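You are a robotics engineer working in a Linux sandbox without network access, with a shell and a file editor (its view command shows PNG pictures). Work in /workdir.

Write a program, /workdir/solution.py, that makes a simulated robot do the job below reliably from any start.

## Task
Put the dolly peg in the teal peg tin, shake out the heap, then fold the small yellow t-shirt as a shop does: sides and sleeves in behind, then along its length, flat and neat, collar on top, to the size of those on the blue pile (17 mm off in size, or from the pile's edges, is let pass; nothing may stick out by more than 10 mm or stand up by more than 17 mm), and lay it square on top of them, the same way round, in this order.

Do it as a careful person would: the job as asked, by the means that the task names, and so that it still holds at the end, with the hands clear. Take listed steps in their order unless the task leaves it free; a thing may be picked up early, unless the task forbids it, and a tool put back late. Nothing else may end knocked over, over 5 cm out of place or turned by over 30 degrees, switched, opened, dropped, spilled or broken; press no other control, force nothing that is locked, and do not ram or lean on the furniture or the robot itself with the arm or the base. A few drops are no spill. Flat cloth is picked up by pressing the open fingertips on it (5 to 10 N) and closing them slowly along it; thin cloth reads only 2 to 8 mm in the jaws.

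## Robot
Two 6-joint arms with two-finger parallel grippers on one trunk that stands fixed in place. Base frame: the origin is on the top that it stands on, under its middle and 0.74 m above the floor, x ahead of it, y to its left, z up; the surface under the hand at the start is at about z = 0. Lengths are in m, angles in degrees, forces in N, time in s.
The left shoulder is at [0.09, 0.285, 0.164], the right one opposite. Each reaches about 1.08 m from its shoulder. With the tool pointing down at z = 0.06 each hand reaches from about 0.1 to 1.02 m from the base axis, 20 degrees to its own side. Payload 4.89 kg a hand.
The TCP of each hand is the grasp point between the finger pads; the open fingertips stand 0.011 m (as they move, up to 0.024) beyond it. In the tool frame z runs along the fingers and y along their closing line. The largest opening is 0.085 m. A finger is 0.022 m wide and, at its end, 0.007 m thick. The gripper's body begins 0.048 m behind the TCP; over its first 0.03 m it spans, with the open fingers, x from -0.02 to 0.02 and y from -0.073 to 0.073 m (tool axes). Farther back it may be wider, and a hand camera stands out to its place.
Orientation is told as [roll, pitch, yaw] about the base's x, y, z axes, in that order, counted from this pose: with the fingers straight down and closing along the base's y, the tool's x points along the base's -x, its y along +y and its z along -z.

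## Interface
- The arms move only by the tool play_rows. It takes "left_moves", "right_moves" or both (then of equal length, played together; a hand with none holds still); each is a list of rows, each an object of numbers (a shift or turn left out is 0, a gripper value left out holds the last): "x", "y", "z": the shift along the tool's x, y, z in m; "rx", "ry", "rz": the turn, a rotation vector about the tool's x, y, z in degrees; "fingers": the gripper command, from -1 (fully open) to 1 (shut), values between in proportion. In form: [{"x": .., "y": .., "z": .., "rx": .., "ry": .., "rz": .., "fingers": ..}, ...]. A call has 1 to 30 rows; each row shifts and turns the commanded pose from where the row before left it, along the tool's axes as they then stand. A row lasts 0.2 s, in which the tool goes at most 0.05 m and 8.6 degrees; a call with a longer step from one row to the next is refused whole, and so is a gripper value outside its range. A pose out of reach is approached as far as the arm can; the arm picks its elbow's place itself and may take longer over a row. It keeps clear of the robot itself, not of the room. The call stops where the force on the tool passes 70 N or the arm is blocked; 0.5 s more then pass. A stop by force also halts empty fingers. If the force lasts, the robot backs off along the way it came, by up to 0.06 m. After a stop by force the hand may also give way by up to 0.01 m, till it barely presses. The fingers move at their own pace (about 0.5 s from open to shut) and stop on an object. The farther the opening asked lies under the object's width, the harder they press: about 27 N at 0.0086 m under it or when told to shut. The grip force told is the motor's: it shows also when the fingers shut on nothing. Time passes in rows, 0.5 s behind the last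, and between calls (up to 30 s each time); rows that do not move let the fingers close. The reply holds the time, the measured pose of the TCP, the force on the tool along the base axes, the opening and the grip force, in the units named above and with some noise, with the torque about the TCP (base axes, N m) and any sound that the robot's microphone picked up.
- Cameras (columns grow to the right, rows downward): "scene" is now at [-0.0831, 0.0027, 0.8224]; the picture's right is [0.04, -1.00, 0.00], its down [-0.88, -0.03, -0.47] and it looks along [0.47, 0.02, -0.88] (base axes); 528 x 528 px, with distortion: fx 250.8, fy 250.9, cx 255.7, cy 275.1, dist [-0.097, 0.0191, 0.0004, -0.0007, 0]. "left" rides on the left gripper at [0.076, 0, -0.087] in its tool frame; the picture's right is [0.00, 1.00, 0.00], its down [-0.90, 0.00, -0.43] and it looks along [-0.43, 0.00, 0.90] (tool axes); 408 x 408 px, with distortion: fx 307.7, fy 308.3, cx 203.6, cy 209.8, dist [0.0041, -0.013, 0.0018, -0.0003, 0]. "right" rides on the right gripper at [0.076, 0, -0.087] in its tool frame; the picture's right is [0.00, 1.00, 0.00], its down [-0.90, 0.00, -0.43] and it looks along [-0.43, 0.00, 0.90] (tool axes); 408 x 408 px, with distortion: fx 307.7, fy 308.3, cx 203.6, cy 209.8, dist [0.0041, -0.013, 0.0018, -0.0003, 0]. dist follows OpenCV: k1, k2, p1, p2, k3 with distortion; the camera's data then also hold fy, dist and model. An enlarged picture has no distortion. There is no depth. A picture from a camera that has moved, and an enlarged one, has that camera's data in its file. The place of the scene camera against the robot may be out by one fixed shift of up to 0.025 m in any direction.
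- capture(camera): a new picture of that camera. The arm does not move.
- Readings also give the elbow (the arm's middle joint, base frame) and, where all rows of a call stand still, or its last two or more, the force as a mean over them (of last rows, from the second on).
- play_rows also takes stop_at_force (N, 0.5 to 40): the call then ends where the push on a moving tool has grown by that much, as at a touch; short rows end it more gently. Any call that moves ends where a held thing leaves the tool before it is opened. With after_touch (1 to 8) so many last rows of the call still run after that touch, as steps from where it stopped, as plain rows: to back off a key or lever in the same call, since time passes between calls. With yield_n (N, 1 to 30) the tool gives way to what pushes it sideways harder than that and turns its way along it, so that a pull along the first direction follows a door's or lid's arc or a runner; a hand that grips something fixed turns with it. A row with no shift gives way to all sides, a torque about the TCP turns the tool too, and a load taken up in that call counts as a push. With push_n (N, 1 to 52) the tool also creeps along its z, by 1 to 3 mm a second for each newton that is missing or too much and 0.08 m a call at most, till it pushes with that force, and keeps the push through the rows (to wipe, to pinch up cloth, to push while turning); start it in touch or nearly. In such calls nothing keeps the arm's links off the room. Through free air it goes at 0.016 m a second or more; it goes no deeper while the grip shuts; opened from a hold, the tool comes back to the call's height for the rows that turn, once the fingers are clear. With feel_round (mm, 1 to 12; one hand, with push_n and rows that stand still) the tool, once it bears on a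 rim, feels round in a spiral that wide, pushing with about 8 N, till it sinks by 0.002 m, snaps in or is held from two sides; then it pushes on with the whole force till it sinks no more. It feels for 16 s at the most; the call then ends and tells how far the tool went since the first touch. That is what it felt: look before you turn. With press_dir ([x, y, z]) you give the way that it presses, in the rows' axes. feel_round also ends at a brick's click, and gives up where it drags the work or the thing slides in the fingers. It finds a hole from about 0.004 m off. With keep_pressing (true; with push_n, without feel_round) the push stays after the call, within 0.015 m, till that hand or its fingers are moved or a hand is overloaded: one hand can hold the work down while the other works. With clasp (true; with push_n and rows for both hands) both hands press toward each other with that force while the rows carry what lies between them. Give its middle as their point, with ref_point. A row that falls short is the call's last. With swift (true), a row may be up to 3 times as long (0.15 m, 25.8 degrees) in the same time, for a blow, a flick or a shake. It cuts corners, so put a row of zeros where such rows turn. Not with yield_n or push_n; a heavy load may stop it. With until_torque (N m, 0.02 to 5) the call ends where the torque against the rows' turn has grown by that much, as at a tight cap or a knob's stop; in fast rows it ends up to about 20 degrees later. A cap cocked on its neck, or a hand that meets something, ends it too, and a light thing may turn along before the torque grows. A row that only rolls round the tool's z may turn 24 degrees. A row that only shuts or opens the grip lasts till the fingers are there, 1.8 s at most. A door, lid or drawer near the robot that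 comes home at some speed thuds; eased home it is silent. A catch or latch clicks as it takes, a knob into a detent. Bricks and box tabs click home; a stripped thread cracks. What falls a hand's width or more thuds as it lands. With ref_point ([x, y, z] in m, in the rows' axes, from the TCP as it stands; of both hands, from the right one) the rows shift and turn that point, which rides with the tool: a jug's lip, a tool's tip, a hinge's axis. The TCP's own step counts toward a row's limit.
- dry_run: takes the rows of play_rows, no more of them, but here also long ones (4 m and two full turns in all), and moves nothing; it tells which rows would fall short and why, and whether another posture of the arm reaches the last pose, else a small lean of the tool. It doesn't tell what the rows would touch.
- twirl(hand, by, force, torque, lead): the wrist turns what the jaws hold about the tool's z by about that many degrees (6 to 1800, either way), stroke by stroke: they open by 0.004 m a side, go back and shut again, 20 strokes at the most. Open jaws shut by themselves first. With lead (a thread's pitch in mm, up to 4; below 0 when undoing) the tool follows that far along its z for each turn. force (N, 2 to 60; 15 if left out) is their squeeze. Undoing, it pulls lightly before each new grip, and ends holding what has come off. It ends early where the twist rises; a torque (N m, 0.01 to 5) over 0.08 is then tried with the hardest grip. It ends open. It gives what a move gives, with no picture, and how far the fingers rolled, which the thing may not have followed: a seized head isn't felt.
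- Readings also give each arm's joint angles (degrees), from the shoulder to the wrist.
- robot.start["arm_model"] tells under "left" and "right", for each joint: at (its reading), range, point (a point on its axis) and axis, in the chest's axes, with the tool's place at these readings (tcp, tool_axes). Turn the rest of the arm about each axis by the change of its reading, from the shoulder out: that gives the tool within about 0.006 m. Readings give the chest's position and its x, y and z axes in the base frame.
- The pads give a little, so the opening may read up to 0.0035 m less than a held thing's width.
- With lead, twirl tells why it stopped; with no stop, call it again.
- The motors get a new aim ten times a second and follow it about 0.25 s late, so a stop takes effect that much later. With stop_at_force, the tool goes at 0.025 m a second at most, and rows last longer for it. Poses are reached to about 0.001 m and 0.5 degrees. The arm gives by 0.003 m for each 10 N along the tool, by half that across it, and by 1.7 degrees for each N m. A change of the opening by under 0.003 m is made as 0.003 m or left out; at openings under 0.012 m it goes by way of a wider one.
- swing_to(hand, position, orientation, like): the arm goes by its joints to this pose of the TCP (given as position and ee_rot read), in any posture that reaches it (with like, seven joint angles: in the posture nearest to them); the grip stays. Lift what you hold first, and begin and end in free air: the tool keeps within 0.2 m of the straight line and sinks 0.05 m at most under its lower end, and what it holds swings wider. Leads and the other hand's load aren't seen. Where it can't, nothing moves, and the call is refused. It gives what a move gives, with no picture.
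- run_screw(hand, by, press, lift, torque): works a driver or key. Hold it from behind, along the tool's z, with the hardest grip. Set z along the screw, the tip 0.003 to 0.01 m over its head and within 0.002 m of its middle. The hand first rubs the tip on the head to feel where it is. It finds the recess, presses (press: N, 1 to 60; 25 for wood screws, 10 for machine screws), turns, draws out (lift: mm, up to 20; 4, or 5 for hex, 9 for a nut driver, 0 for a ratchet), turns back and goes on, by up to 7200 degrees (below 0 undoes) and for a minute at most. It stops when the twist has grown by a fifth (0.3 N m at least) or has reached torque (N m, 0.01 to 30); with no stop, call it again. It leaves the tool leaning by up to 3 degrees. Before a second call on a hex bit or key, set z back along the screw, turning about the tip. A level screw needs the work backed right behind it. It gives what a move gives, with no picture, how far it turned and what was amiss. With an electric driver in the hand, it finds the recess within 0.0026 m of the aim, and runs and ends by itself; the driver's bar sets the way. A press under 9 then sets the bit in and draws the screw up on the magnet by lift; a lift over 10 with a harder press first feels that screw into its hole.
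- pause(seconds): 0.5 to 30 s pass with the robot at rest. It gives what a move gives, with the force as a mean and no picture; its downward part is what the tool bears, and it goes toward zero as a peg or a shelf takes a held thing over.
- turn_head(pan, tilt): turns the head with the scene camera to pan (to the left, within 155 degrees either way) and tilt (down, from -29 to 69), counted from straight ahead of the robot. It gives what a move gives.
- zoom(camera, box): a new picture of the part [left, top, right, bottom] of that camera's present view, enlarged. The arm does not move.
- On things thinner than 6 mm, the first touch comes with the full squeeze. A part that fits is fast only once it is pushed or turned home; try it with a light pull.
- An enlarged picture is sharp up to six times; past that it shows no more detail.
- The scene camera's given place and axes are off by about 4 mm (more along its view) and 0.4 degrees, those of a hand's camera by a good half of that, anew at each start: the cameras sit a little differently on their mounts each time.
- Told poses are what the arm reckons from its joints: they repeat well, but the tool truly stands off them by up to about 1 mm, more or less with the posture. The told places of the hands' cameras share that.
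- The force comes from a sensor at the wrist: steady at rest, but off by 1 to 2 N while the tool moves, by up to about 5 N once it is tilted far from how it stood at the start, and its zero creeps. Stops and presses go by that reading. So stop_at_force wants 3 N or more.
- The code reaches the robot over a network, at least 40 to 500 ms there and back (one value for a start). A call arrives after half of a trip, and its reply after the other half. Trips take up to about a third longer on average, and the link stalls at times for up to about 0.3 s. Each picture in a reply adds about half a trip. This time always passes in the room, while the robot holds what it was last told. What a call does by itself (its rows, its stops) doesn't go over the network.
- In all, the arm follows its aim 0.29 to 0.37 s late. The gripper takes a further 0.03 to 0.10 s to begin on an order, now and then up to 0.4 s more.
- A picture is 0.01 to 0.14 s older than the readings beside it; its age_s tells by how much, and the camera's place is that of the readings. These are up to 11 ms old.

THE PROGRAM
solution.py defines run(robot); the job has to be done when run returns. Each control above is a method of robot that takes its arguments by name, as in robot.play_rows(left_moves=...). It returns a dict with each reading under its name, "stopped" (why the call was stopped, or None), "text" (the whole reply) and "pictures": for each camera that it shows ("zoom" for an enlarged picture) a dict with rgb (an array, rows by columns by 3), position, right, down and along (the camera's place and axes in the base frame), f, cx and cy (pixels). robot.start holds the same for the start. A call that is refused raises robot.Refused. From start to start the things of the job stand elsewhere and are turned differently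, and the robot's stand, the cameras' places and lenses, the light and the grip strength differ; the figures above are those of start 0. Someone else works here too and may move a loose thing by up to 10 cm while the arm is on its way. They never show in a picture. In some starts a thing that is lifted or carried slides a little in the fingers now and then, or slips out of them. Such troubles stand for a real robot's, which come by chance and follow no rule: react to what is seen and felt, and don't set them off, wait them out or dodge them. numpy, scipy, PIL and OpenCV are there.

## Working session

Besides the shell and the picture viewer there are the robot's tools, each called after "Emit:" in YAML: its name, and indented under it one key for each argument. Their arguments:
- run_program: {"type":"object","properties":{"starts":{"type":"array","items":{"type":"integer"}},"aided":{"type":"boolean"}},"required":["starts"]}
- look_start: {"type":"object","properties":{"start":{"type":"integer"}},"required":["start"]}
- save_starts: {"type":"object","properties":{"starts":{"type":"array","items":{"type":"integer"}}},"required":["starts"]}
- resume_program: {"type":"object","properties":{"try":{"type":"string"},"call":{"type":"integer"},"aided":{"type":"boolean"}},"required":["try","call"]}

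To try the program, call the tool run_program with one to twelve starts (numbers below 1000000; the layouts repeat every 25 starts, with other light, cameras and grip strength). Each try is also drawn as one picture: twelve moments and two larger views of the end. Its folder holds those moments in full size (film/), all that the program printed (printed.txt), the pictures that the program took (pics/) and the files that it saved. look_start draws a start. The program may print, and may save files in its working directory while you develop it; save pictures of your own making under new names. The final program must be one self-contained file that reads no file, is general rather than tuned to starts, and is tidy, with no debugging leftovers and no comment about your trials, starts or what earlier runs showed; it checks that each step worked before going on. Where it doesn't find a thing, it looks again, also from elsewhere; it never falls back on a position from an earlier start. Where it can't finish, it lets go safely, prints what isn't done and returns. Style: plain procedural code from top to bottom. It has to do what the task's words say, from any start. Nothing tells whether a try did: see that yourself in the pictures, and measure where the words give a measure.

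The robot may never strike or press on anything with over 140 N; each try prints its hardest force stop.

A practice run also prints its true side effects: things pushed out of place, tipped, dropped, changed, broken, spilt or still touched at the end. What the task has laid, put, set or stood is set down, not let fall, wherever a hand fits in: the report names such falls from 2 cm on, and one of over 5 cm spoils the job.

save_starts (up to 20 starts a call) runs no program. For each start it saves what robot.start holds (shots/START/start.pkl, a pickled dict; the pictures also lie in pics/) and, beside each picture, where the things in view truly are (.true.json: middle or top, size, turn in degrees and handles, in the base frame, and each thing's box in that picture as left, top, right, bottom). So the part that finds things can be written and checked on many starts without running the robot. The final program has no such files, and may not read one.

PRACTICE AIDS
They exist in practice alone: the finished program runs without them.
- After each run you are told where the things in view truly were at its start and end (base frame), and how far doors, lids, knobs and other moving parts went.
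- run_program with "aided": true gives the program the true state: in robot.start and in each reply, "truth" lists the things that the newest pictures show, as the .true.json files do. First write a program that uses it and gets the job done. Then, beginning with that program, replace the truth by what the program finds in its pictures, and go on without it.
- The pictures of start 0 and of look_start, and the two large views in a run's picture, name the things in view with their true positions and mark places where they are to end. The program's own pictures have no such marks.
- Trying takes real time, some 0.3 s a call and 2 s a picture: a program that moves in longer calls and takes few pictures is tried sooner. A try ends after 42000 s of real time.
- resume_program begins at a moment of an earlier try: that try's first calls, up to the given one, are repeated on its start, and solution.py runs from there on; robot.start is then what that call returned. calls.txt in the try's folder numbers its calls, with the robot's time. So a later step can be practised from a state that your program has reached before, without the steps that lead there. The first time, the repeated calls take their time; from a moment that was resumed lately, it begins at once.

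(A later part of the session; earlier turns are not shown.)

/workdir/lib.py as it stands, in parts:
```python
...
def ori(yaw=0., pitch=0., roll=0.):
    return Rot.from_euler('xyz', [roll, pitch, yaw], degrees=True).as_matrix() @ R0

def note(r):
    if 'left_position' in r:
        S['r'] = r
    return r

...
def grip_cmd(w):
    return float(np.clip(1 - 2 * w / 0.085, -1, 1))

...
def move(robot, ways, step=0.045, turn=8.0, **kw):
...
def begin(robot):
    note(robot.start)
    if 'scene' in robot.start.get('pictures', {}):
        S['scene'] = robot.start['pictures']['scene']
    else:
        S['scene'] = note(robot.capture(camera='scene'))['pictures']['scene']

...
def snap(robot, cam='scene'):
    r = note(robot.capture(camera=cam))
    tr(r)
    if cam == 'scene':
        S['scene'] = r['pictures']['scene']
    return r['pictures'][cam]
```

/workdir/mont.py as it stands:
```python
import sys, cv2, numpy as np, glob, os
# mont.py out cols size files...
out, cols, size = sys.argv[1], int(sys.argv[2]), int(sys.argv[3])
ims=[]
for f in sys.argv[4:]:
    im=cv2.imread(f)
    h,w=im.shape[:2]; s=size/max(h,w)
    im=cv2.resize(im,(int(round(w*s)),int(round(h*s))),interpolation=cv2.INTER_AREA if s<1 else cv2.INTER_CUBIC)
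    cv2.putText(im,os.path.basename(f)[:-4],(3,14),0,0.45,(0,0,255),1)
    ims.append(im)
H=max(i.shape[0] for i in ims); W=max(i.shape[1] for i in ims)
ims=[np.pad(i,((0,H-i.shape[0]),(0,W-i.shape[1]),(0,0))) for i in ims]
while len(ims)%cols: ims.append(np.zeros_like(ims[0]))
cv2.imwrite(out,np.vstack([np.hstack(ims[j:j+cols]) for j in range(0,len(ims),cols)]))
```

Emit:
run_program:
  starts: [0]
  aided: true

```text
start 0: the program ran to its end; ended at 19 s after 12 calls; force stops 0; side effects: ws tee is still touched; picture: runs/005_start0/film.png
truly, at the start (base frame, m): dolly peg middle [0.024, -0.074, 0.008], turned 3.0 degrees; tin top [0.031, -0.22, 0.004], turned -91.0 degrees; small yellow t-shirt middle [0.165, 0.209, 0.033], its own corners (two of the hem, then the upper outer ends) [[0.097, 0.209, 0.001], [0.156, 0.211, 0.001], [0.199, 0.11, 0.001], [0.11, 0.287, 0.001]], the middle of its top edge [0.254, 0.203, 0.008], 19% lying open; ironing basket middle [0.435, 0.408, 0.023], turned -1.0 degrees; folded blue t-shirt middle [0.211, -0.188, 0.031], turned -87.0 degrees; folded blue t-shirt middle [0.222, -0.183, 0.01], turned -90.0 degrees
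truly, at the end (base frame, m): dolly peg middle [0.024, -0.074, 0.008], turned 3.0 degrees; tin top [0.031, -0.22, 0.004], turned -91.0 degrees; small yellow t-shirt middle [0.397, 0.08, 0.538], its own corners (two of the hem, then the upper outer ends) [[0.34, 0.062, 0.469], [0.381, 0.087, 0.523], [0.43, 0.004, 0.516], [0.343, 0.103, 0.367]], the middle of its top edge [0.49, 0.063, 0.499], 13% lying open; folded blue t-shirt middle [0.211, -0.188, 0.031], turned -87.0 degrees; folded blue t-shirt middle [0.222, -0.183, 0.01], turned -90.0 degrees
850 F=[-0.4, 0.5, 1.2] 
  t=8.0 (real 63.8) l [0.1698, 0.1999, 0.0513] [0.2, -0.1, 0.1] w=0.0129 F=[0.5, 0.4, 1.7] 
   TRUTH c [0.164, 0.209, 0.025] own [[0.095, 0.208, 0.001], [0.155, 0.206, 0.001], [0.194, 0.114, 0.005], [0.11, 0.287, 0.001]] neck [0.259, 0.2, 0.012] open 0.18 top 0.085 {'corners': [[0.068, 0.22, 0.01], [0.202, 0.107, 0.008], [0.259, 0.2, 0.012], [0.148, 0.301, 0.009]]}
  t=11.8 (real 76.7) l [0.402, 0.0818, 0.5984] [0.1, 0.1, 0.1] w=0.0129 F=[0.0, 0.2, -0.7] 
   TRUTH c [0.395, 0.081, 0.539] own [[0.335, 0.065, 0.471], [0.38, 0.088, 0.523], [0.429, 0.003, 0.518], [0.338, 0.108, 0.37]] neck [0.489, 0.064, 0.499] open 0.13 top 0.632 {'corners': [[0.29, 0.084, 0.451], [0.438, -0.003, 0.52], [0.502, 0.062, 0.512], [0.341, 0.129, 0.551]]}
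  t=15.4 (real 73.2) r [0.4002, -0.3506, 0.3503] [-0.2, -60.2, 89.9] w=0.0850 F=[1.2, 0.6, -0.2] 
   TRUTH c [0.396, 0.081, 0.539] own [[0.338, 0.063, 0.47], [0.38, 0.087, 0.523], [0.429, 0.004, 0.518], [0.34, 0.107, 0.369]] neck [0.489, 0.064, 0.5] open 0.13 top 0.633 {'corners': [[0.295, 0.078, 0.45], [0.438, -0.003, 0.52], [0.502, 0.062, 0.512], [0.341, 0.128, 0.55]]}
time_s: 19.1
left_position: [0.4022, 0.0813, 0.5986]
left_ee_rot: [0.0, 0.1, 0.1]
left_ft_force: [-0.2, 0.8, -0.4]
left_torque: [-0.14, -0.04, 0.02]
left_grip_width: 0.0129
left_finger_force: 27.2
left_joint angles: [28.6, 9.1, 0.0, 40.0, 48.9, 90.0, 28.7]
left_elbow: [0.1151, 0.3819, 0.5839]
right_position: [0.4003, -0.3508, 0.3502]
right_ee_rot: [-0.3, -60.0, 90.2]
right_ft_force: [0.9, 0.8, 0.1]
right_torque: [-0.08, 0.01, 0.07]
right_grip_width: 0.085
right_finger_force: 0.0
right_joint angles: [-43.8, -15.4, 0.0, 109.2, 43.7, 51.2, -152.6]
right_elbow: [-0.016, -0.337, 0.5741]
left joints allow a turn about the tool's z of: [200.0, -140.0]
chest position: [0.0001, -0.0001, 0.1641]
chest axes: [[1.0, 0.0, 0.0], [0.0, 1.0, 0.0], [0.0, 0.0, 1.0]]
head pan, tilt: [2.0, 61.8] 82.95079684257507
   TRUTH c [0.397, 0.08, 0.538] own [[0.339, 0.063, 0.469], [0.381, 0.087, 0.523], [0.43, 0.004, 0.516], [0.343, 0.101, 0.367]] neck [0.49, 0.064, 0.499] open 0.13 top 0.633 {'corners': [[0.296, 0.075, 0.449], [0.438, -0.002, 0.517], [0.499, 0.071, 0.506], [0.35, 0.131, 0.54]]}
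   TRUTH c [0.397, 0.08, 0.538] own [[0.34, 0.062, 0.469], [0.381, 0.087, 0.523], [0.429, 0.003, 0.516], [0.342, 0.103, 0.367]] neck [0.49, 0.062, 0.499] open 0.13 top 0.633 {'corners': [[0.296, 0.075, 0.448], [0.438, -0.003, 0.518], [0.499, 0.07, 0.506], [0.35, 0.131, 0.54]]}
```

```bash
cd /workdir; d=$(ls -d runs/* | tail -1); cat $d/printed.txt; python3 mont.py tmp/a.png 3 500 $(ls $d/pics/*.png | grep -v 000_)
```

```text
  t=3.0 (real 5.2) l [0.1697, 0.2005, 0.1988] [0.0, -0.1, 0.0] w=0.0850 F=[0.9, 0.4, 0.8] r [0.4494, -0.3004, 0.2996] [0.1, 0.0, 0.0] w=0.0850 F=[0.0, 0.0, 0.2] 
  t=4.9 (real 17.3) l [0.1705, 0.1998, 0.0503] [0.0, 0.0, 0.0] w=0.0850 F=[-0.4, 0.5, 1.2] 
  t=8.0 (real 63.8) l [0.1698, 0.1999, 0.0513] [0.2, -0.1, 0.1] w=0.0129 F=[0.5, 0.4, 1.7] 
   TRUTH c [0.164, 0.209, 0.025] own [[0.095, 0.208, 0.001], [0.155, 0.206, 0.001], [0.194, 0.114, 0.005], [0.11, 0.287, 0.001]] neck [0.259, 0.2, 0.012] open 0.18 top 0.085 {'corners': [[0.068, 0.22, 0.01], [0.202, 0.107, 0.008], [0.259, 0.2, 0.012], [0.148, 0.301, 0.009]]}
  t=11.8 (real 76.7) l [0.402, 0.0818, 0.5984] [0.1, 0.1, 0.1] w=0.0129 F=[0.0, 0.2, -0.7] 
   TRUTH c [0.395, 0.081, 0.539] own [[0.335, 0.065, 0.471], [0.38, 0.088, 0.523], [0.429, 0.003, 0.518], [0.338, 0.108, 0.37]] neck [0.489, 0.064, 0.499] open 0.13 top 0.632 {'corners': [[0.29, 0.084, 0.451], [0.438, -0.003, 0.52], [0.502, 0.062, 0.512], [0.341, 0.129, 0.551]]}
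  t=15.4 (real 73.2) r [0.4002, -0.3506, 0.3503] [-0.2, -60.2, 89.9] w=0.0850 F=[1.2, 0.6, -0.2] 
   TRUTH c [0.396, 0.081, 0.539] own [[0.338, 0.063, 0.47], [0.38, 0.087, 0.523], [0.429, 0.004, 0.518], [0.34, 0.107, 0.369]] neck [0.489, 0.064, 0.5] open 0.13 top 0.633 {'corners': [[0.295, 0.078, 0.45], [0.438, -0.003, 0.52], [0.502, 0.062, 0.512], [0.341, 0.128, 0.55]]}
time_s: 19.1
left_position: [0.4022, 0.0813, 0.5986]
left_ee_rot: [0.0, 0.1, 0.1]
left_ft_force: [-0.2, 0.8, -0.4]
left_torque: [-0.14, -0.04, 0.02]
left_grip_width: 0.0129
left_finger_force: 27.2
left_joint angles: [28.6, 9.1, 0.0, 40.0, 48.9, 90.0, 28.7]
left_elbow: [0.1151, 0.3819, 0.5839]
right_position: [0.4003, -0.3508, 0.3502]
right_ee_rot: [-0.3, -60.0, 90.2]
right_ft_force: [0.9, 0.8, 0.1]
right_torque: [-0.08, 0.01, 0.07]
right_grip_width: 0.085
right_finger_force: 0.0
right_joint angles: [-43.8, -15.4, 0.0, 109.2, 43.7, 51.2, -152.6]
right_elbow: [-0.016, -0.337, 0.5741]
left joints allow a turn about the tool's z of: [200.0, -140.0]
chest position: [0.0001, -0.0001, 0.1641]
chest axes: [[1.0, 0.0, 0.0], [0.0, 1.0, 0.0], [0.0, 0.0, 1.0]]
head pan, tilt: [2.0, 61.8] 82.95079684257507
   TRUTH c [0.397, 0.08, 0.538] own [[0.339, 0.063, 0.469], [0.381, 0.087, 0.523], [0.43, 0.004, 0.516], [0.343, 0.101, 0.367]] neck [0.49, 0.064, 0.499] open 0.13 top 0.633 {'corners': [[0.296, 0.075, 0.449], [0.438, -0.002, 0.517], [0.499, 0.071, 0.506], [0.35, 0.131, 0.54]]}
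   TRUTH c [0.397, 0.08, 0.538] own [[0.34, 0.062, 0.469], [0.381, 0.087, 0.523], [0.429, 0.003, 0.516], [0.342, 0.103, 0.367]] neck [0.49, 0.062, 0.499] open 0.13 top 0.633 {'corners': [[0.296, 0.075, 0.448], [0.438, -0.003, 0.518], [0.499, 0.07, 0.506], [0.35, 0.131, 0.54]]}
```

View /workdir/tmp/a.png

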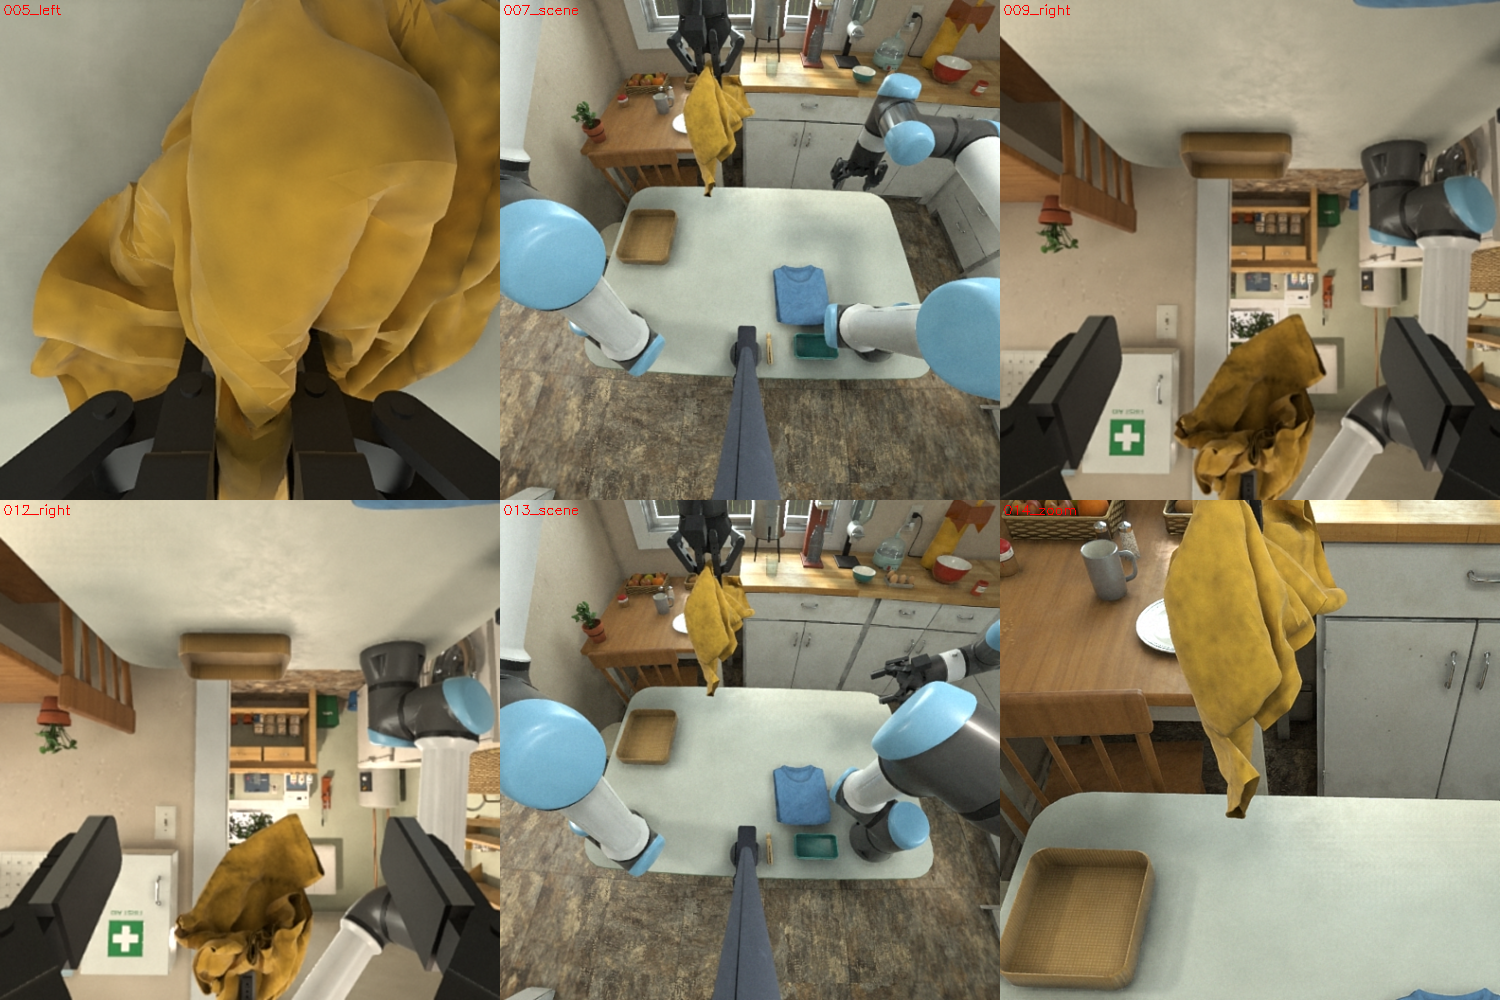

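```bash
cd /workdir; which gcc g++ cc clang rustc tcc; python3 -c "import numba" ; python3 -V; ls $(python3 -c "import numpy,os;print(os.path.dirname(os.path.dirname(numpy.__file__)))"); python3 - <<'E'
import json
for i in (0,1,2,3,22):
    for t in json.load(open(f'shots/{i}/pics/000_scene.true.json'))['things']:
        if 'yellow' in t['name']: print(i,t)
E
```

```text
Python 3.13.15
OpenGL
PIL
__pycache__
absl
absl_py-2.2.2.dist-info
etils
etils-1.12.0.dist-info
fsspec
fsspec-2024.12.0.dist-info
glfw
glfw-2.10.0.dist-info
importlib_resources
importlib_resources-6.4.4.dist-info
mujoco
mujoco-3.10.0.dist-info
mujoco.libs
numpy
numpy-2.3.5.dist-info
numpy.libs
pillow-12.3.0.dist-info
pillow.libs
pyopengl-3.1.10.dist-info
scipy
scipy-1.16.1.dist-info
scipy.libs
typing_extensions-4.15.0.dist-info
typing_extensions.py
zipp
zipp-3.21.0.dist-info
0 {'name': 'small yellow t-shirt', 'centre': [0.165, 0.209, 0.033], 'corners': [[0.072, 0.27, 0.01], [0.149, 0.099, 0.008], [0.251, 0.136, 0.028], [0.184, 0.298, 0.007]], 'top_z': 0.111, 'own_corners': [[0.097, 0.209, 0.001], [0.156, 0.211, 0.001], [0.199, 0.11, 0.001], [0.11, 0.287, 0.001]], 'lies_open': 0.19, 'neck': [0.254, 0.203, 0.008], 'box': [175, 293, 233, 350]}
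1 {'name': 'small yellow t-shirt', 'centre': [0.165, 0.209, 0.033], 'corners': [[0.072, 0.27, 0.01], [0.149, 0.099, 0.008], [0.251, 0.136, 0.028], [0.184, 0.298, 0.007]], 'top_z': 0.111, 'own_corners': [[0.097, 0.209, 0.001], [0.156, 0.211, 0.001], [0.199, 0.11, 0.001], [0.11, 0.287, 0.001]], 'lies_open': 0.19, 'neck': [0.254, 0.203, 0.008], 'box': [176, 252, 238, 313]}
2 {'name': 'small yellow t-shirt', 'centre': [0.155, 0.191, 0.033], 'corners': [[0.068, 0.264, 0.027], [0.136, 0.102, 0.007], [0.248, 0.13, 0.01], [0.171, 0.301, 0.008]], 'top_z': 0.111, 'own_corners': [[0.223, 0.191, 0.001], [0.164, 0.189, 0.001], [0.121, 0.29, 0.001], [0.21, 0.113, 0.001]], 'lies_open': 0.19, 'neck': [0.066, 0.197, 0.008], 'box': [162, 254, 228, 318]}
3 {'name': 'small yellow t-shirt', 'centre': [0.155, 0.191, 0.033], 'corners': [[0.069, 0.264, 0.027], [0.136, 0.102, 0.007], [0.248, 0.13, 0.01], [0.171, 0.301, 0.008]], 'top_z': 0.111, 'own_corners': [[0.223, 0.191, 0.001], [0.164, 0.189, 0.001], [0.121, 0.29, 0.001], [0.21, 0.113, 0.001]], 'lies_open': 0.19, 'neck': [0.066, 0.197, 0.008], 'box': [171, 281, 235, 344]}
22 {'name': 'small yellow t-shirt', 'centre': [0.165, 0.209, 0.033], 'corners': [[0.072, 0.27, 0.01], [0.149, 0.099, 0.008], [0.251, 0.136, 0.027], [0.184, 0.298, 0.007]], 'top_z': 0.11, 'own_corners': [[0.097, 0.209, 0.001], [0.156, 0.211, 0.001], [0.199, 0.11, 0.001], [0.11, 0.287, 0.001]], 'lies_open': 0.19, 'neck': [0.254, 0.203, 0.008], 'box': [141, 265, 207, 335]}which: no gcc in (/usr/local/sbin:/usr/local/bin:/usr/sbin:/usr/bin:/sbin:/bin)
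which: no g++ in (/usr/local/sbin:/usr/local/bin:/usr/sbin:/usr/bin:/sbin:/bin)
which: no cc in (/usr/local/sbin:/usr/local/bin:/usr/sbin:/usr/bin:/sbin:/bin)
which: no clang in (/usr/local/sbin:/usr/local/bin:/usr/sbin:/usr/bin:/sbin:/bin)
which: no rustc in (/usr/local/sbin:/usr/local/bin:/usr/sbin:/usr/bin:/sbin:/bin)
which: no tcc in (/usr/local/sbin:/usr/local/bin:/usr/sbin:/usr/bin:/sbin:/bin)
Traceback (most recent call last):
  File "<string>", line 1, in <module>
    import numba
ModuleNotFoundError: No module named 'numba'
```

```bash
cd /workdir; cat >> lib.py <<'E'

def start_id(robot):
    T = {0: 0.5716, 1: 0.6022, 2: 0.5525, 3: 0.5689, 4: 0.5522, 5: 0.4442, 6: 0.453, 7: 0.4917, 8: 0.623, 9: 0.5048, 10: 0.4682, 11: 0.4797}
    Y = {0: 0.3984, 1: 0.3664, 2: 0.3899, 3: 0.2973, 4: 0.4323, 5: 0.4156, 6: 0.4144, 7: 0.3953, 8: 0.4898, 9: 0.3463, 10: 0.3079, 11: 0.2914}
    p = robot.start['left_position']
    return min(T, key=lambda k: abs(T[k] - p[0]) + abs(Y[k] - p[1]))

def rows(robot, h, rr, **kw):
    t = time.time()
    r = note(robot.play_rows(**{k + '_moves': rr for k in ([h] if isinstance(h, str) else h)}, **kw))
    for k in ([h] if isinstance(h, str) else h):
        print('  t=%.1f (real %.1f)' % (r['time_s'], time.time() - t), '%s %s w=%.4f F=%s ff=%s' % (k[0], r[k + '_position'], r[k + '_grip_width'], r[k + '_ft_force'], r[k + '_finger_force']), r['stopped'] or '')
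    return r

def pinch(robot, h, w0, force=6, n=6):
    rr = [dict(x=0.0)] * 2 + [dict(fingers=grip_cmd(w0 * (1 - k / n))) for k in range(1, n + 1)] + [dict(x=0.0)]
    return rows(robot, h, rr, push_n=force)
E
cat > e.py <<'E'
def run(robot):
    begin(robot)
    k=start_id(robot); print('id',k, time.time())
    park=((0.5,-0.35,0.3),ori(0),None)
    if k==0: p,yaw,w=(0.207,0.128),0,0.04
    if k==1: p,yaw,w=(0.238,0.2),0,0.04
    if k==2: p,yaw,w=(0.2,0.128),0,0.04
    if k==3: p,yaw,w=(0.15,0.2),0,0.04
    move(robot,{'left':[((p[0],p[1],0.16),ori(yaw),w)],'right':[park]})
    snap(robot,'left')
    if k==3:
        move(robot,{'left':[((p[0],p[1],0.095),None,None)]})
        snap(robot,'left')
        move(robot,{'left':[(None,None,0.0)]})
    else:
        move(robot,{'left':[((p[0],p[1],0.026),None,None)]})
        snap(robot,'left')
        pinch(robot,'left',w)
    snap(robot,'left')
    move(robot,{'left':[((p[0]+0.03,p[1],0.2),None,None),((0.42,0.08,0.62),None,None)],'right':[(None,ori(-30,30),None),((0.42,-0.35,0.45),ori(-90,60),None)]})
    snap(robot,'right')
    snap(robot)
    print(time.time())
E
cat lib.py e.py > solution.py
```

```text
(no output)
```

Emit:
run_program:
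  starts: [0,1,2,3]
  aided: true

```text
start 0: the program ran to its end; ended at 13 s after 9 calls; force stops 0; side effects: ws tee is still touched; picture: runs/006_start0/film.png
truly, at the start (base frame, m): dolly peg middle [0.024, -0.074, 0.008], turned 3.0 degrees; tin top [0.031, -0.22, 0.004], turned -91.0 degrees; small yellow t-shirt middle [0.165, 0.209, 0.033], its own corners (two of the hem, then the upper outer ends) [[0.097, 0.209, 0.001], [0.156, 0.211, 0.001], [0.199, 0.11, 0.001], [0.11, 0.287, 0.001]], the middle of its top edge [0.254, 0.203, 0.008], 19% lying open; ironing basket middle [0.435, 0.408, 0.023], turned -1.0 degrees; folded blue t-shirt middle [0.211, -0.188, 0.031], turned -87.0 degrees; folded blue t-shirt middle [0.222, -0.183, 0.01], turned -90.0 degrees
truly, at the end (base frame, m): dolly peg middle [0.024, -0.074, 0.008], turned 3.0 degrees; tin top [0.031, -0.22, 0.004], turned -91.0 degrees; small yellow t-shirt middle [0.438, 0.083, 0.362], its own corners (two of the hem, then the upper outer ends) [[0.419, 0.069, 0.153], [0.436, 0.046, 0.308], [0.411, 0.08, 0.592], [0.486, 0.05, 0.159]], the middle of its top edge [0.366, 0.08, 0.37], 10% lying open
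id 0 1798407916.1426485
  t=3.0 (real 5.9) l [0.2075, 0.1282, 0.1596] [0.0, -0.1, 0.0] w=0.0406 F=[0.9, 0.7, 0.7] r [0.5009, -0.3503, 0.2998] [0.1, 0.0, 0.0] w=0.0850 F=[0.0, 0.1, 0.3] 
   TRUTH c [0.165, 0.209, 0.033] own [[0.097, 0.209, 0.001], [0.156, 0.211, 0.001], [0.199, 0.11, 0.001], [0.11, 0.287, 0.001]] neck [0.254, 0.203, 0.008] open 0.19 top 0.111 {'corners': [[0.072, 0.27, 0.01], [0.149, 0.099, 0.008], [0.251, 0.136, 0.028], [0.184, 0.298, 0.007]]}
  t=4.4 (real 10.5) l [0.2066, 0.1279, 0.0271] [0.1, 0.1, 0.0] w=0.0406 F=[0.1, -0.3, 1.0] 
   TRUTH c [0.165, 0.208, 0.03] own [[0.097, 0.209, 0.001], [0.156, 0.211, 0.001], [0.198, 0.112, 0.001], [0.11, 0.287, 0.001]] neck [0.255, 0.203, 0.008] open 0.19 top 0.098 {'corners': [[0.07, 0.261, 0.011], [0.15, 0.099, 0.008], [0.255, 0.151, 0.008], [0.173, 0.3, 0.004]]}
  t=8.6 (real 75.1) l [0.2072, 0.1274, 0.0271] w=0.0035 F=[-1.1, 0.3, 4.3] ff=24.3 
   TRUTH c [0.166, 0.203, 0.029] own [[0.097, 0.209, 0.001], [0.157, 0.208, 0.001], [0.199, 0.127, 0.001], [0.11, 0.287, 0.001]] neck [0.258, 0.201, 0.01] open 0.19 top 0.097 {'corners': [[0.07, 0.261, 0.011], [0.144, 0.096, 0.005], [0.259, 0.15, 0.006], [0.174, 0.3, 0.005]]}
  t=12.8 (real 69.2) l [0.419, 0.0802, 0.618] [0.0, 0.1, 0.0] w=0.0035 F=[-0.2, -0.1, -0.6] r [0.4197, -0.3502, 0.4501] [0.1, 60.0, -90.0] w=0.0850 F=[1.0, 0.7, -0.4] 
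   TRUTH c [0.445, 0.08, 0.363] own [[0.428, 0.072, 0.153], [0.441, 0.043, 0.309], [0.411, 0.08, 0.592], [0.498, 0.041, 0.161]] neck [0.368, 0.075, 0.37] open 0.11 top 0.615 {'corners': [[0.345, 0.085, 0.415], [0.383, 0.029, 0.329], [0.514, 0.047, 0.162], [0.49, 0.178, 0.245]]}
   TRUTH c [0.441, 0.082, 0.362] own [[0.424, 0.068, 0.153], [0.439, 0.045, 0.308], [0.411, 0.08, 0.592], [0.491, 0.048, 0.16]] neck [0.367, 0.077, 0.37] open 0.11 top 0.615 {'corners': [[0.346, 0.089, 0.415], [0.381, 0.03, 0.33], [0.508, 0.054, 0.161], [0.483, 0.18, 0.238]]}
1798408085.9948514

start 1: the program ran to its end; ended at 14 s after 9 calls; force stops 0; side effects: ws tee is still touched; picture: runs/006_start1/film.png
truly, at the start (base frame, m): dolly peg middle [0.028, -0.093, 0.008], turned 12.0 degrees; tin top [0.023, -0.232, 0.004], turned -80.0 degrees; small yellow t-shirt middle [0.165, 0.209, 0.033], its own corners (two of the hem, then the upper outer ends) [[0.097, 0.209, 0.001], [0.156, 0.211, 0.001], [0.199, 0.11, 0.001], [0.11, 0.287, 0.001]], the middle of its top edge [0.254, 0.203, 0.008], 19% lying open; ironing basket middle [0.509, 0.389, 0.023], turned -11.0 degrees
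truly, at the end (base frame, m): dolly peg middle [0.028, -0.093, 0.008], turned 12.0 degrees; tin top [0.023, -0.232, 0.004], turned -80.0 degrees; small yellow t-shirt middle [0.427, 0.078, 0.365], its own corners (two of the hem, then the upper outer ends) [[0.46, 0.155, 0.175], [0.395, 0.065, 0.189], [0.368, 0.032, 0.403], [0.48, 0.113, 0.319]], the middle of its top edge [0.449, 0.038, 0.518], 13% lying open
id 1 1798407917.1411262
  t=2.9 (real 4.4) l [0.2382, 0.2004, 0.1595] [-0.1, -0.2, 0.2] w=0.0405 F=[0.3, -0.1, -0.3] r [0.4998, -0.3494, 0.3005] [0.1, 0.0, 0.0] w=0.0851 F=[-0.1, 0.5, 0.0] 
   TRUTH c [0.165, 0.209, 0.033] own [[0.097, 0.209, 0.001], [0.156, 0.211, 0.001], [0.199, 0.11, 0.001], [0.11, 0.287, 0.001]] neck [0.254, 0.203, 0.008] open 0.19 top 0.111 {'corners': [[0.072, 0.27, 0.01], [0.149, 0.099, 0.008], [0.251, 0.136, 0.028], [0.184, 0.298, 0.007]]}
  t=4.9 (real 15.0) l [0.238, 0.1998, 0.0298] [-0.2, 0.0, 0.2] w=0.0409 F=[-0.5, 0.2, 10.8] 
   TRUTH c [0.167, 0.209, 0.028] own [[0.097, 0.209, 0.001], [0.156, 0.211, 0.001], [0.199, 0.11, 0.002], [0.11, 0.287, 0.001]] neck [0.257, 0.201, 0.003] open 0.19 top 0.103 {'corners': [[0.071, 0.261, 0.011], [0.149, 0.098, 0.007], [0.259, 0.15, 0.014], [0.184, 0.298, 0.007]]}
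  t=8.3 (real 78.5) l [0.2379, 0.1992, 0.0324] w=0.0008 F=[0.2, -0.6, 6.4] ff=28.9 
   TRUTH c [0.167, 0.209, 0.029] own [[0.097, 0.209, 0.001], [0.156, 0.211, 0.001], [0.208, 0.112, 0.003], [0.11, 0.287, 0.001]] neck [0.258, 0.201, 0.003] open 0.19 top 0.103 {'corners': [[0.07, 0.261, 0.011], [0.147, 0.098, 0.006], [0.261, 0.166, 0.015], [0.184, 0.298, 0.007]]}
  t=13.2 (real 57.1) l [0.4225, 0.0777, 0.6172] [-0.1, -0.3, 0.1] w=0.0011 F=[-0.3, 0.2, -0.9] r [0.4207, -0.3503, 0.4495] [0.1, 59.9, -90.1] w=0.0851 F=[0.8, 2.7, -0.8] 
   TRUTH c [0.431, 0.079, 0.365] own [[0.459, 0.161, 0.176], [0.406, 0.066, 0.189], [0.373, 0.031, 0.401], [0.483, 0.118, 0.321]] neck [0.452, 0.04, 0.518] open 0.12 top 0.597 {'corners': [[0.337, 0.065, 0.221], [0.408, 0.004, 0.373], [0.512, 0.087, 0.376], [0.45, 0.163, 0.18]]}
   TRUTH c [0.419, 0.081, 0.365] own [[0.445, 0.161, 0.175], [0.38, 0.069, 0.191], [0.364, 0.031, 0.404], [0.47, 0.117, 0.318]] neck [0.448, 0.039, 0.517] open 0.13 top 0.597 {'corners': [[0.313, 0.082, 0.227], [0.398, 0.005, 0.374], [0.501, 0.082, 0.382], [0.435, 0.164, 0.18]]}
1798408098.1496902

start 2: the program ran to its end; ended at 17 s after 9 calls; force stops 0; side effects: ws tee is still touched; picture: runs/006_start2/film.png
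truly, at the start (base frame, m): dolly peg middle [0.031, -0.093, 0.008], turned -26.0 degrees; tin top [0.007, -0.216, 0.004], turned -88.0 degrees; small yellow t-shirt middle [0.155, 0.191, 0.033], its own corners (two of the hem, then the upper outer ends) [[0.223, 0.191, 0.001], [0.164, 0.189, 0.001], [0.121, 0.29, 0.001], [0.21, 0.113, 0.001]], the middle of its top edge [0.066, 0.197, 0.008], 19% lying open; ironing basket middle [0.484, 0.385, 0.023], turned -13.0 degrees; folded blue t-shirt middle [0.216, -0.197, 0.031], turned -93.0 degrees; folded blue t-shirt middle [0.226, -0.196, 0.01], turned -95.0 degrees
truly, at the end (base frame, m): dolly peg middle [0.031, -0.093, 0.008], turned -26.0 degrees; tin top [0.007, -0.216, 0.004], turned -88.0 degrees; small yellow t-shirt middle [0.407, 0.083, 0.418], its own corners (two of the hem, then the upper outer ends) [[0.418, 0.043, 0.356], [0.44, 0.109, 0.197], [0.36, 0.07, 0.23], [0.431, 0.063, 0.576]], the middle of its top edge [0.32, 0.075, 0.44], 13% lying open
id 2 1798407913.5558436
  t=3.0 (real 4.8) l [0.199, 0.1278, 0.1605] [0.1, -0.1, 0.1] w=0.0405 F=[0.1, -0.4, -0.7] r [0.4993, -0.3507, 0.3003] [0.2, -0.1, 0.1] w=0.0851 F=[0.4, 0.3, 0.3] 
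   TRUTH c [0.155, 0.191, 0.033] own [[0.223, 0.191, 0.001], [0.164, 0.189, 0.001], [0.121, 0.29, 0.001], [0.21, 0.113, 0.001]] neck [0.066, 0.197, 0.008] open 0.19 top 0.111 {'corners': [[0.068, 0.264, 0.027], [0.136, 0.102, 0.007], [0.248, 0.13, 0.01], [0.171, 0.301, 0.008]]}
  t=4.6 (real 12.2) l [0.2009, 0.1274, 0.0294] [0.3, 0.1, 0.1] w=0.0412 F=[-1.5, 1.0, 10.6] 
   TRUTH c [0.157, 0.188, 0.026] own [[0.222, 0.191, 0.001], [0.164, 0.19, 0.001], [0.121, 0.289, 0.001], [0.21, 0.113, 0.001]] neck [0.064, 0.197, 0.009] open 0.2 top 0.091 {'corners': [[0.066, 0.25, 0.01], [0.147, 0.1, 0.004], [0.248, 0.129, 0.008], [0.168, 0.298, 0.011]]}
  t=12.2 (real 151.4) l [0.2007, 0.1277, 0.0304] w=0.0080 F=[-0.2, 1.7, 5.9] ff=3.7 
   TRUTH c [0.158, 0.183, 0.026] own [[0.223, 0.185, 0.002], [0.164, 0.19, 0.001], [0.121, 0.288, 0.002], [0.208, 0.104, 0.001]] neck [0.064, 0.196, 0.009] open 0.2 top 0.087 {'corners': [[0.066, 0.248, 0.011], [0.148, 0.097, 0.011], [0.251, 0.123, 0.005], [0.168, 0.295, 0.011]]}
  t=16.6 (real 62.9) l [0.4199, 0.0831, 0.6187] [0.1, 0.0, 0.0] w=0.0048 F=[-0.7, 0.1, -1.2] r [0.4209, -0.3492, 0.45] [-0.6, 59.6, -90.5] w=0.0851 F=[-1.9, -0.5, 0.0] 
   TRUTH c [0.407, 0.081, 0.419] own [[0.421, 0.055, 0.354], [0.433, 0.106, 0.196], [0.363, 0.062, 0.231], [0.431, 0.063, 0.576]] neck [0.318, 0.068, 0.442] open 0.12 top 0.614 {'corners': [[0.298, 0.106, 0.386], [0.291, 0.089, 0.398], [0.508, 0.058, 0.31], [0.516, 0.115, 0.284]]}
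   TRUTH c [0.404, 0.082, 0.418] own [[0.416, 0.048, 0.355], [0.431, 0.107, 0.196], [0.356, 0.068, 0.231], [0.431, 0.063, 0.576]] neck [0.32, 0.067, 0.441] open 0.12 top 0.613 {'corners': [[0.313, 0.123, 0.374], [0.325, 0.056, 0.49], [0.482, 0.04, 0.349], [0.495, 0.129, 0.267]]}
1798408157.6164708

start 3: the program ran to its end; ended at 11 s after 9 calls; force stops 0; side effects: ws tee is still touched; picture: runs/006_start3/film.png
truly, at the start (base frame, m): dolly peg middle [0.027, -0.102, 0.008], turned 1.0 degrees; tin top [0.022, -0.228, 0.004], turned -83.0 degrees; small yellow t-shirt middle [0.155, 0.191, 0.033], its own corners (two of the hem, then the upper outer ends) [[0.223, 0.191, 0.001], [0.164, 0.189, 0.001], [0.121, 0.29, 0.001], [0.21, 0.113, 0.001]], the middle of its top edge [0.066, 0.197, 0.008], 19% lying open; ironing basket middle [0.466, 0.421, 0.023], turned 1.0 degrees
truly, at the end (base frame, m): dolly peg middle [0.027, -0.102, 0.008], turned 1.0 degrees; tin top [0.022, -0.228, 0.004], turned -83.0 degrees; small yellow t-shirt middle [0.418, 0.079, 0.45], its own corners (two of the hem, then the upper outer ends) [[0.454, 0.109, 0.403], [0.423, 0.082, 0.42], [0.333, 0.086, 0.328], [0.502, 0.082, 0.315]], the middle of its top edge [0.395, 0.041, 0.339], 14% lying open
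id 3 1798407913.933121
  t=2.9 (real 4.6) l [0.1496, 0.2001, 0.1597] [-0.1, -0.1, 0.0] w=0.0400 F=[0.1, -0.3, 0.0] r [0.499, -0.3501, 0.2998] [0.2, 0.0, 0.0] w=0.0853 F=[-0.2, 0.1, 0.2] 
   TRUTH c [0.155, 0.191, 0.033] own [[0.223, 0.191, 0.001], [0.164, 0.189, 0.001], [0.121, 0.29, 0.001], [0.21, 0.113, 0.001]] neck [0.066, 0.197, 0.008] open 0.19 top 0.111 {'corners': [[0.069, 0.264, 0.027], [0.136, 0.102, 0.007], [0.248, 0.13, 0.01], [0.171, 0.301, 0.008]]}
  t=4.3 (real 8.3) l [0.1494, 0.1999, 0.096] [-0.1, 0.1, 0.0] w=0.0400 F=[0.2, -0.5, 0.0] 
   TRUTH c [0.155, 0.191, 0.031] own [[0.223, 0.191, 0.001], [0.164, 0.189, 0.001], [0.121, 0.29, 0.001], [0.21, 0.113, 0.001]] neck [0.066, 0.197, 0.008] open 0.19 top 0.093 {'corners': [[0.07, 0.268, 0.021], [0.136, 0.102, 0.007], [0.248, 0.13, 0.01], [0.172, 0.301, 0.007]]}
  t=5.8 (real 21.6) l [0.1493, 0.1999, 0.096] [-0.2, 0.0, 0.0] w=0.0031 F=[0.6, -0.6, 0.1] 
   TRUTH c [0.156, 0.191, 0.03] own [[0.223, 0.191, 0.001], [0.164, 0.189, 0.001], [0.121, 0.29, 0.001], [0.21, 0.113, 0.001]] neck [0.065, 0.197, 0.008] open 0.19 top 0.09 {'corners': [[0.069, 0.264, 0.027], [0.136, 0.102, 0.007], [0.248, 0.13, 0.01], [0.174, 0.302, 0.005]]}
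  t=10.4 (real 73.2) l [0.4209, 0.0782, 0.6197] [-0.2, 0.0, 0.0] w=0.0031 F=[-0.4, -0.1, -1.1] r [0.4212, -0.3502, 0.4493] [-0.1, 59.9, -90.0] w=0.0853 F=[-2.2, -0.3, 2.0] 
   TRUTH c [0.415, 0.078, 0.45] own [[0.456, 0.103, 0.403], [0.42, 0.083, 0.42], [0.326, 0.089, 0.33], [0.493, 0.076, 0.313]] neck [0.385, 0.042, 0.34] open 0.14 top 0.606 {'corners': [[0.313, 0.08, 0.384], [0.446, -0.002, 0.331], [0.509, 0.114, 0.395], [0.402, 0.156, 0.471]]}
   TRUTH c [0.415, 0.081, 0.45] own [[0.452, 0.109, 0.402], [0.42, 0.085, 0.42], [0.326, 0.092, 0.33], [0.493, 0.085, 0.313]] neck [0.387, 0.048, 0.339] open 0.13 top 0.606 {'corners': [[0.314, 0.079, 0.383], [0.448, 0.006, 0.329], [0.508, 0.122, 0.396], [0.361, 0.14, 0.497]]}
1798408035.8153214
```

```bash
cd /workdir; for d in $(ls -d runs/* | tail -4); do echo $d; cut -c1-230 $d/printed.txt; done; python3 mont.py tmp/a.png 5 380 $(for d in $(ls -d runs/* | tail -4); do ls $d/pics/*.png | grep -v 000_; done)
```

```text
runs/006_start0
id 0 1798407916.1426485
  t=3.0 (real 5.9) l [0.2075, 0.1282, 0.1596] [0.0, -0.1, 0.0] w=0.0406 F=[0.9, 0.7, 0.7] r [0.5009, -0.3503, 0.2998] [0.1, 0.0, 0.0] w=0.0850 F=[0.0, 0.1, 0.3] 
   TRUTH c [0.165, 0.209, 0.033] own [[0.097, 0.209, 0.001], [0.156, 0.211, 0.001], [0.199, 0.11, 0.001], [0.11, 0.287, 0.001]] neck [0.254, 0.203, 0.008] open 0.19 top 0.111 {'corners': [[0.072, 0.27, 0.01], [0.149, 0.099, 0.008]
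  t=4.4 (real 10.5) l [0.2066, 0.1279, 0.0271] [0.1, 0.1, 0.0] w=0.0406 F=[0.1, -0.3, 1.0] 
   TRUTH c [0.165, 0.208, 0.03] own [[0.097, 0.209, 0.001], [0.156, 0.211, 0.001], [0.198, 0.112, 0.001], [0.11, 0.287, 0.001]] neck [0.255, 0.203, 0.008] open 0.19 top 0.098 {'corners': [[0.07, 0.261, 0.011], [0.15, 0.099, 0.008]
  t=8.6 (real 75.1) l [0.2072, 0.1274, 0.0271] w=0.0035 F=[-1.1, 0.3, 4.3] ff=24.3 
   TRUTH c [0.166, 0.203, 0.029] own [[0.097, 0.209, 0.001], [0.157, 0.208, 0.001], [0.199, 0.127, 0.001], [0.11, 0.287, 0.001]] neck [0.258, 0.201, 0.01] open 0.19 top 0.097 {'corners': [[0.07, 0.261, 0.011], [0.144, 0.096, 0.005
  t=12.8 (real 69.2) l [0.419, 0.0802, 0.618] [0.0, 0.1, 0.0] w=0.0035 F=[-0.2, -0.1, -0.6] r [0.4197, -0.3502, 0.4501] [0.1, 60.0, -90.0] w=0.0850 F=[1.0, 0.7, -0.4] 
   TRUTH c [0.445, 0.08, 0.363] own [[0.428, 0.072, 0.153], [0.441, 0.043, 0.309], [0.411, 0.08, 0.592], [0.498, 0.041, 0.161]] neck [0.368, 0.075, 0.37] open 0.11 top 0.615 {'corners': [[0.345, 0.085, 0.415], [0.383, 0.029, 0.329
   TRUTH c [0.441, 0.082, 0.362] own [[0.424, 0.068, 0.153], [0.439, 0.045, 0.308], [0.411, 0.08, 0.592], [0.491, 0.048, 0.16]] neck [0.367, 0.077, 0.37] open 0.11 top 0.615 {'corners': [[0.346, 0.089, 0.415], [0.381, 0.03, 0.33],
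1798408085.9948514
runs/006_start1
id 1 1798407917.1411262
  t=2.9 (real 4.4) l [0.2382, 0.2004, 0.1595] [-0.1, -0.2, 0.2] w=0.0405 F=[0.3, -0.1, -0.3] r [0.4998, -0.3494, 0.3005] [0.1, 0.0, 0.0] w=0.0851 F=[-0.1, 0.5, 0.0] 
   TRUTH c [0.165, 0.209, 0.033] own [[0.097, 0.209, 0.001], [0.156, 0.211, 0.001], [0.199, 0.11, 0.001], [0.11, 0.287, 0.001]] neck [0.254, 0.203, 0.008] open 0.19 top 0.111 {'corners': [[0.072, 0.27, 0.01], [0.149, 0.099, 0.008]
  t=4.9 (real 15.0) l [0.238, 0.1998, 0.0298] [-0.2, 0.0, 0.2] w=0.0409 F=[-0.5, 0.2, 10.8] 
   TRUTH c [0.167, 0.209, 0.028] own [[0.097, 0.209, 0.001], [0.156, 0.211, 0.001], [0.199, 0.11, 0.002], [0.11, 0.287, 0.001]] neck [0.257, 0.201, 0.003] open 0.19 top 0.103 {'corners': [[0.071, 0.261, 0.011], [0.149, 0.098, 0.00
  t=8.3 (real 78.5) l [0.2379, 0.1992, 0.0324] w=0.0008 F=[0.2, -0.6, 6.4] ff=28.9 
   TRUTH c [0.167, 0.209, 0.029] own [[0.097, 0.209, 0.001], [0.156, 0.211, 0.001], [0.208, 0.112, 0.003], [0.11, 0.287, 0.001]] neck [0.258, 0.201, 0.003] open 0.19 top 0.103 {'corners': [[0.07, 0.261, 0.011], [0.147, 0.098, 0.00
  t=13.2 (real 57.1) l [0.4225, 0.0777, 0.6172] [-0.1, -0.3, 0.1] w=0.0011 F=[-0.3, 0.2, -0.9] r [0.4207, -0.3503, 0.4495] [0.1, 59.9, -90.1] w=0.0851 F=[0.8, 2.7, -0.8] 
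   TRUTH c [0.431, 0.079, 0.365] own [[0.459, 0.161, 0.176], [0.406, 0.066, 0.189], [0.373, 0.031, 0.401], [0.483, 0.118, 0.321]] neck [0.452, 0.04, 0.518] open 0.12 top 0.597 {'corners': [[0.337, 0.065, 0.221], [0.408, 0.004, 0.3
   TRUTH c [0.419, 0.081, 0.365] own [[0.445, 0.161, 0.175], [0.38, 0.069, 0.191], [0.364, 0.031, 0.404], [0.47, 0.117, 0.318]] neck [0.448, 0.039, 0.517] open 0.13 top 0.597 {'corners': [[0.313, 0.082, 0.227], [0.398, 0.005, 0.37
1798408098.1496902
runs/006_start2
id 2 1798407913.5558436
  t=3.0 (real 4.8) l [0.199, 0.1278, 0.1605] [0.1, -0.1, 0.1] w=0.0405 F=[0.1, -0.4, -0.7] r [0.4993, -0.3507, 0.3003] [0.2, -0.1, 0.1] w=0.0851 F=[0.4, 0.3, 0.3] 
   TRUTH c [0.155, 0.191, 0.033] own [[0.223, 0.191, 0.001], [0.164, 0.189, 0.001], [0.121, 0.29, 0.001], [0.21, 0.113, 0.001]] neck [0.066, 0.197, 0.008] open 0.19 top 0.111 {'corners': [[0.068, 0.264, 0.027], [0.136, 0.102, 0.00
  t=4.6 (real 12.2) l [0.2009, 0.1274, 0.0294] [0.3, 0.1, 0.1] w=0.0412 F=[-1.5, 1.0, 10.6] 
   TRUTH c [0.157, 0.188, 0.026] own [[0.222, 0.191, 0.001], [0.164, 0.19, 0.001], [0.121, 0.289, 0.001], [0.21, 0.113, 0.001]] neck [0.064, 0.197, 0.009] open 0.2 top 0.091 {'corners': [[0.066, 0.25, 0.01], [0.147, 0.1, 0.004], [
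  t=12.2 (real 151.4) l [0.2007, 0.1277, 0.0304] w=0.0080 F=[-0.2, 1.7, 5.9] ff=3.7 
   TRUTH c [0.158, 0.183, 0.026] own [[0.223, 0.185, 0.002], [0.164, 0.19, 0.001], [0.121, 0.288, 0.002], [0.208, 0.104, 0.001]] neck [0.064, 0.196, 0.009] open 0.2 top 0.087 {'corners': [[0.066, 0.248, 0.011], [0.148, 0.097, 0.01
  t=16.6 (real 62.9) l [0.4199, 0.0831, 0.6187] [0.1, 0.0, 0.0] w=0.0048 F=[-0.7, 0.1, -1.2] r [0.4209, -0.3492, 0.45] [-0.6, 59.6, -90.5] w=0.0851 F=[-1.9, -0.5, 0.0] 
   TRUTH c [0.407, 0.081, 0.419] own [[0.421, 0.055, 0.354], [0.433, 0.106, 0.196], [0.363, 0.062, 0.231], [0.431, 0.063, 0.576]] neck [0.318, 0.068, 0.442] open 0.12 top 0.614 {'corners': [[0.298, 0.106, 0.386], [0.291, 0.089, 0.
   TRUTH c [0.404, 0.082, 0.418] own [[0.416, 0.048, 0.355], [0.431, 0.107, 0.196], [0.356, 0.068, 0.231], [0.431, 0.063, 0.576]] neck [0.32, 0.067, 0.441] open 0.12 top 0.613 {'corners': [[0.313, 0.123, 0.374], [0.325, 0.056, 0.4
1798408157.6164708
runs/006_start3
id 3 1798407913.933121
  t=2.9 (real 4.6) l [0.1496, 0.2001, 0.1597] [-0.1, -0.1, 0.0] w=0.0400 F=[0.1, -0.3, 0.0] r [0.499, -0.3501, 0.2998] [0.2, 0.0, 0.0] w=0.0853 F=[-0.2, 0.1, 0.2] 
   TRUTH c [0.155, 0.191, 0.033] own [[0.223, 0.191, 0.001], [0.164, 0.189, 0.001], [0.121, 0.29, 0.001], [0.21, 0.113, 0.001]] neck [0.066, 0.197, 0.008] open 0.19 top 0.111 {'corners': [[0.069, 0.264, 0.027], [0.136, 0.102, 0.00
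  t=4.3 (real 8.3) l [0.1494, 0.1999, 0.096] [-0.1, 0.1, 0.0] w=0.0400 F=[0.2, -0.5, 0.0] 
   TRUTH c [0.155, 0.191, 0.031] own [[0.223, 0.191, 0.001], [0.164, 0.189, 0.001], [0.121, 0.29, 0.001], [0.21, 0.113, 0.001]] neck [0.066, 0.197, 0.008] open 0.19 top 0.093 {'corners': [[0.07, 0.268, 0.021], [0.136, 0.102, 0.007
  t=5.8 (real 21.6) l [0.1493, 0.1999, 0.096] [-0.2, 0.0, 0.0] w=0.0031 F=[0.6, -0.6, 0.1] 
   TRUTH c [0.156, 0.191, 0.03] own [[0.223, 0.191, 0.001], [0.164, 0.189, 0.001], [0.121, 0.29, 0.001], [0.21, 0.113, 0.001]] neck [0.065, 0.197, 0.008] open 0.19 top 0.09 {'corners': [[0.069, 0.264, 0.027], [0.136, 0.102, 0.007]
  t=10.4 (real 73.2) l [0.4209, 0.0782, 0.6197] [-0.2, 0.0, 0.0] w=0.0031 F=[-0.4, -0.1, -1.1] r [0.4212, -0.3502, 0.4493] [-0.1, 59.9, -90.0] w=0.0853 F=[-2.2, -0.3, 2.0] 
   TRUTH c [0.415, 0.078, 0.45] own [[0.456, 0.103, 0.403], [0.42, 0.083, 0.42], [0.326, 0.089, 0.33], [0.493, 0.076, 0.313]] neck [0.385, 0.042, 0.34] open 0.14 top 0.606 {'corners': [[0.313, 0.08, 0.384], [0.446, -0.002, 0.331],
   TRUTH c [0.415, 0.081, 0.45] own [[0.452, 0.109, 0.402], [0.42, 0.085, 0.42], [0.326, 0.092, 0.33], [0.493, 0.085, 0.313]] neck [0.387, 0.048, 0.339] open 0.13 top 0.606 {'corners': [[0.314, 0.079, 0.383], [0.448, 0.006, 0.329]
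1798408035.8153214
```

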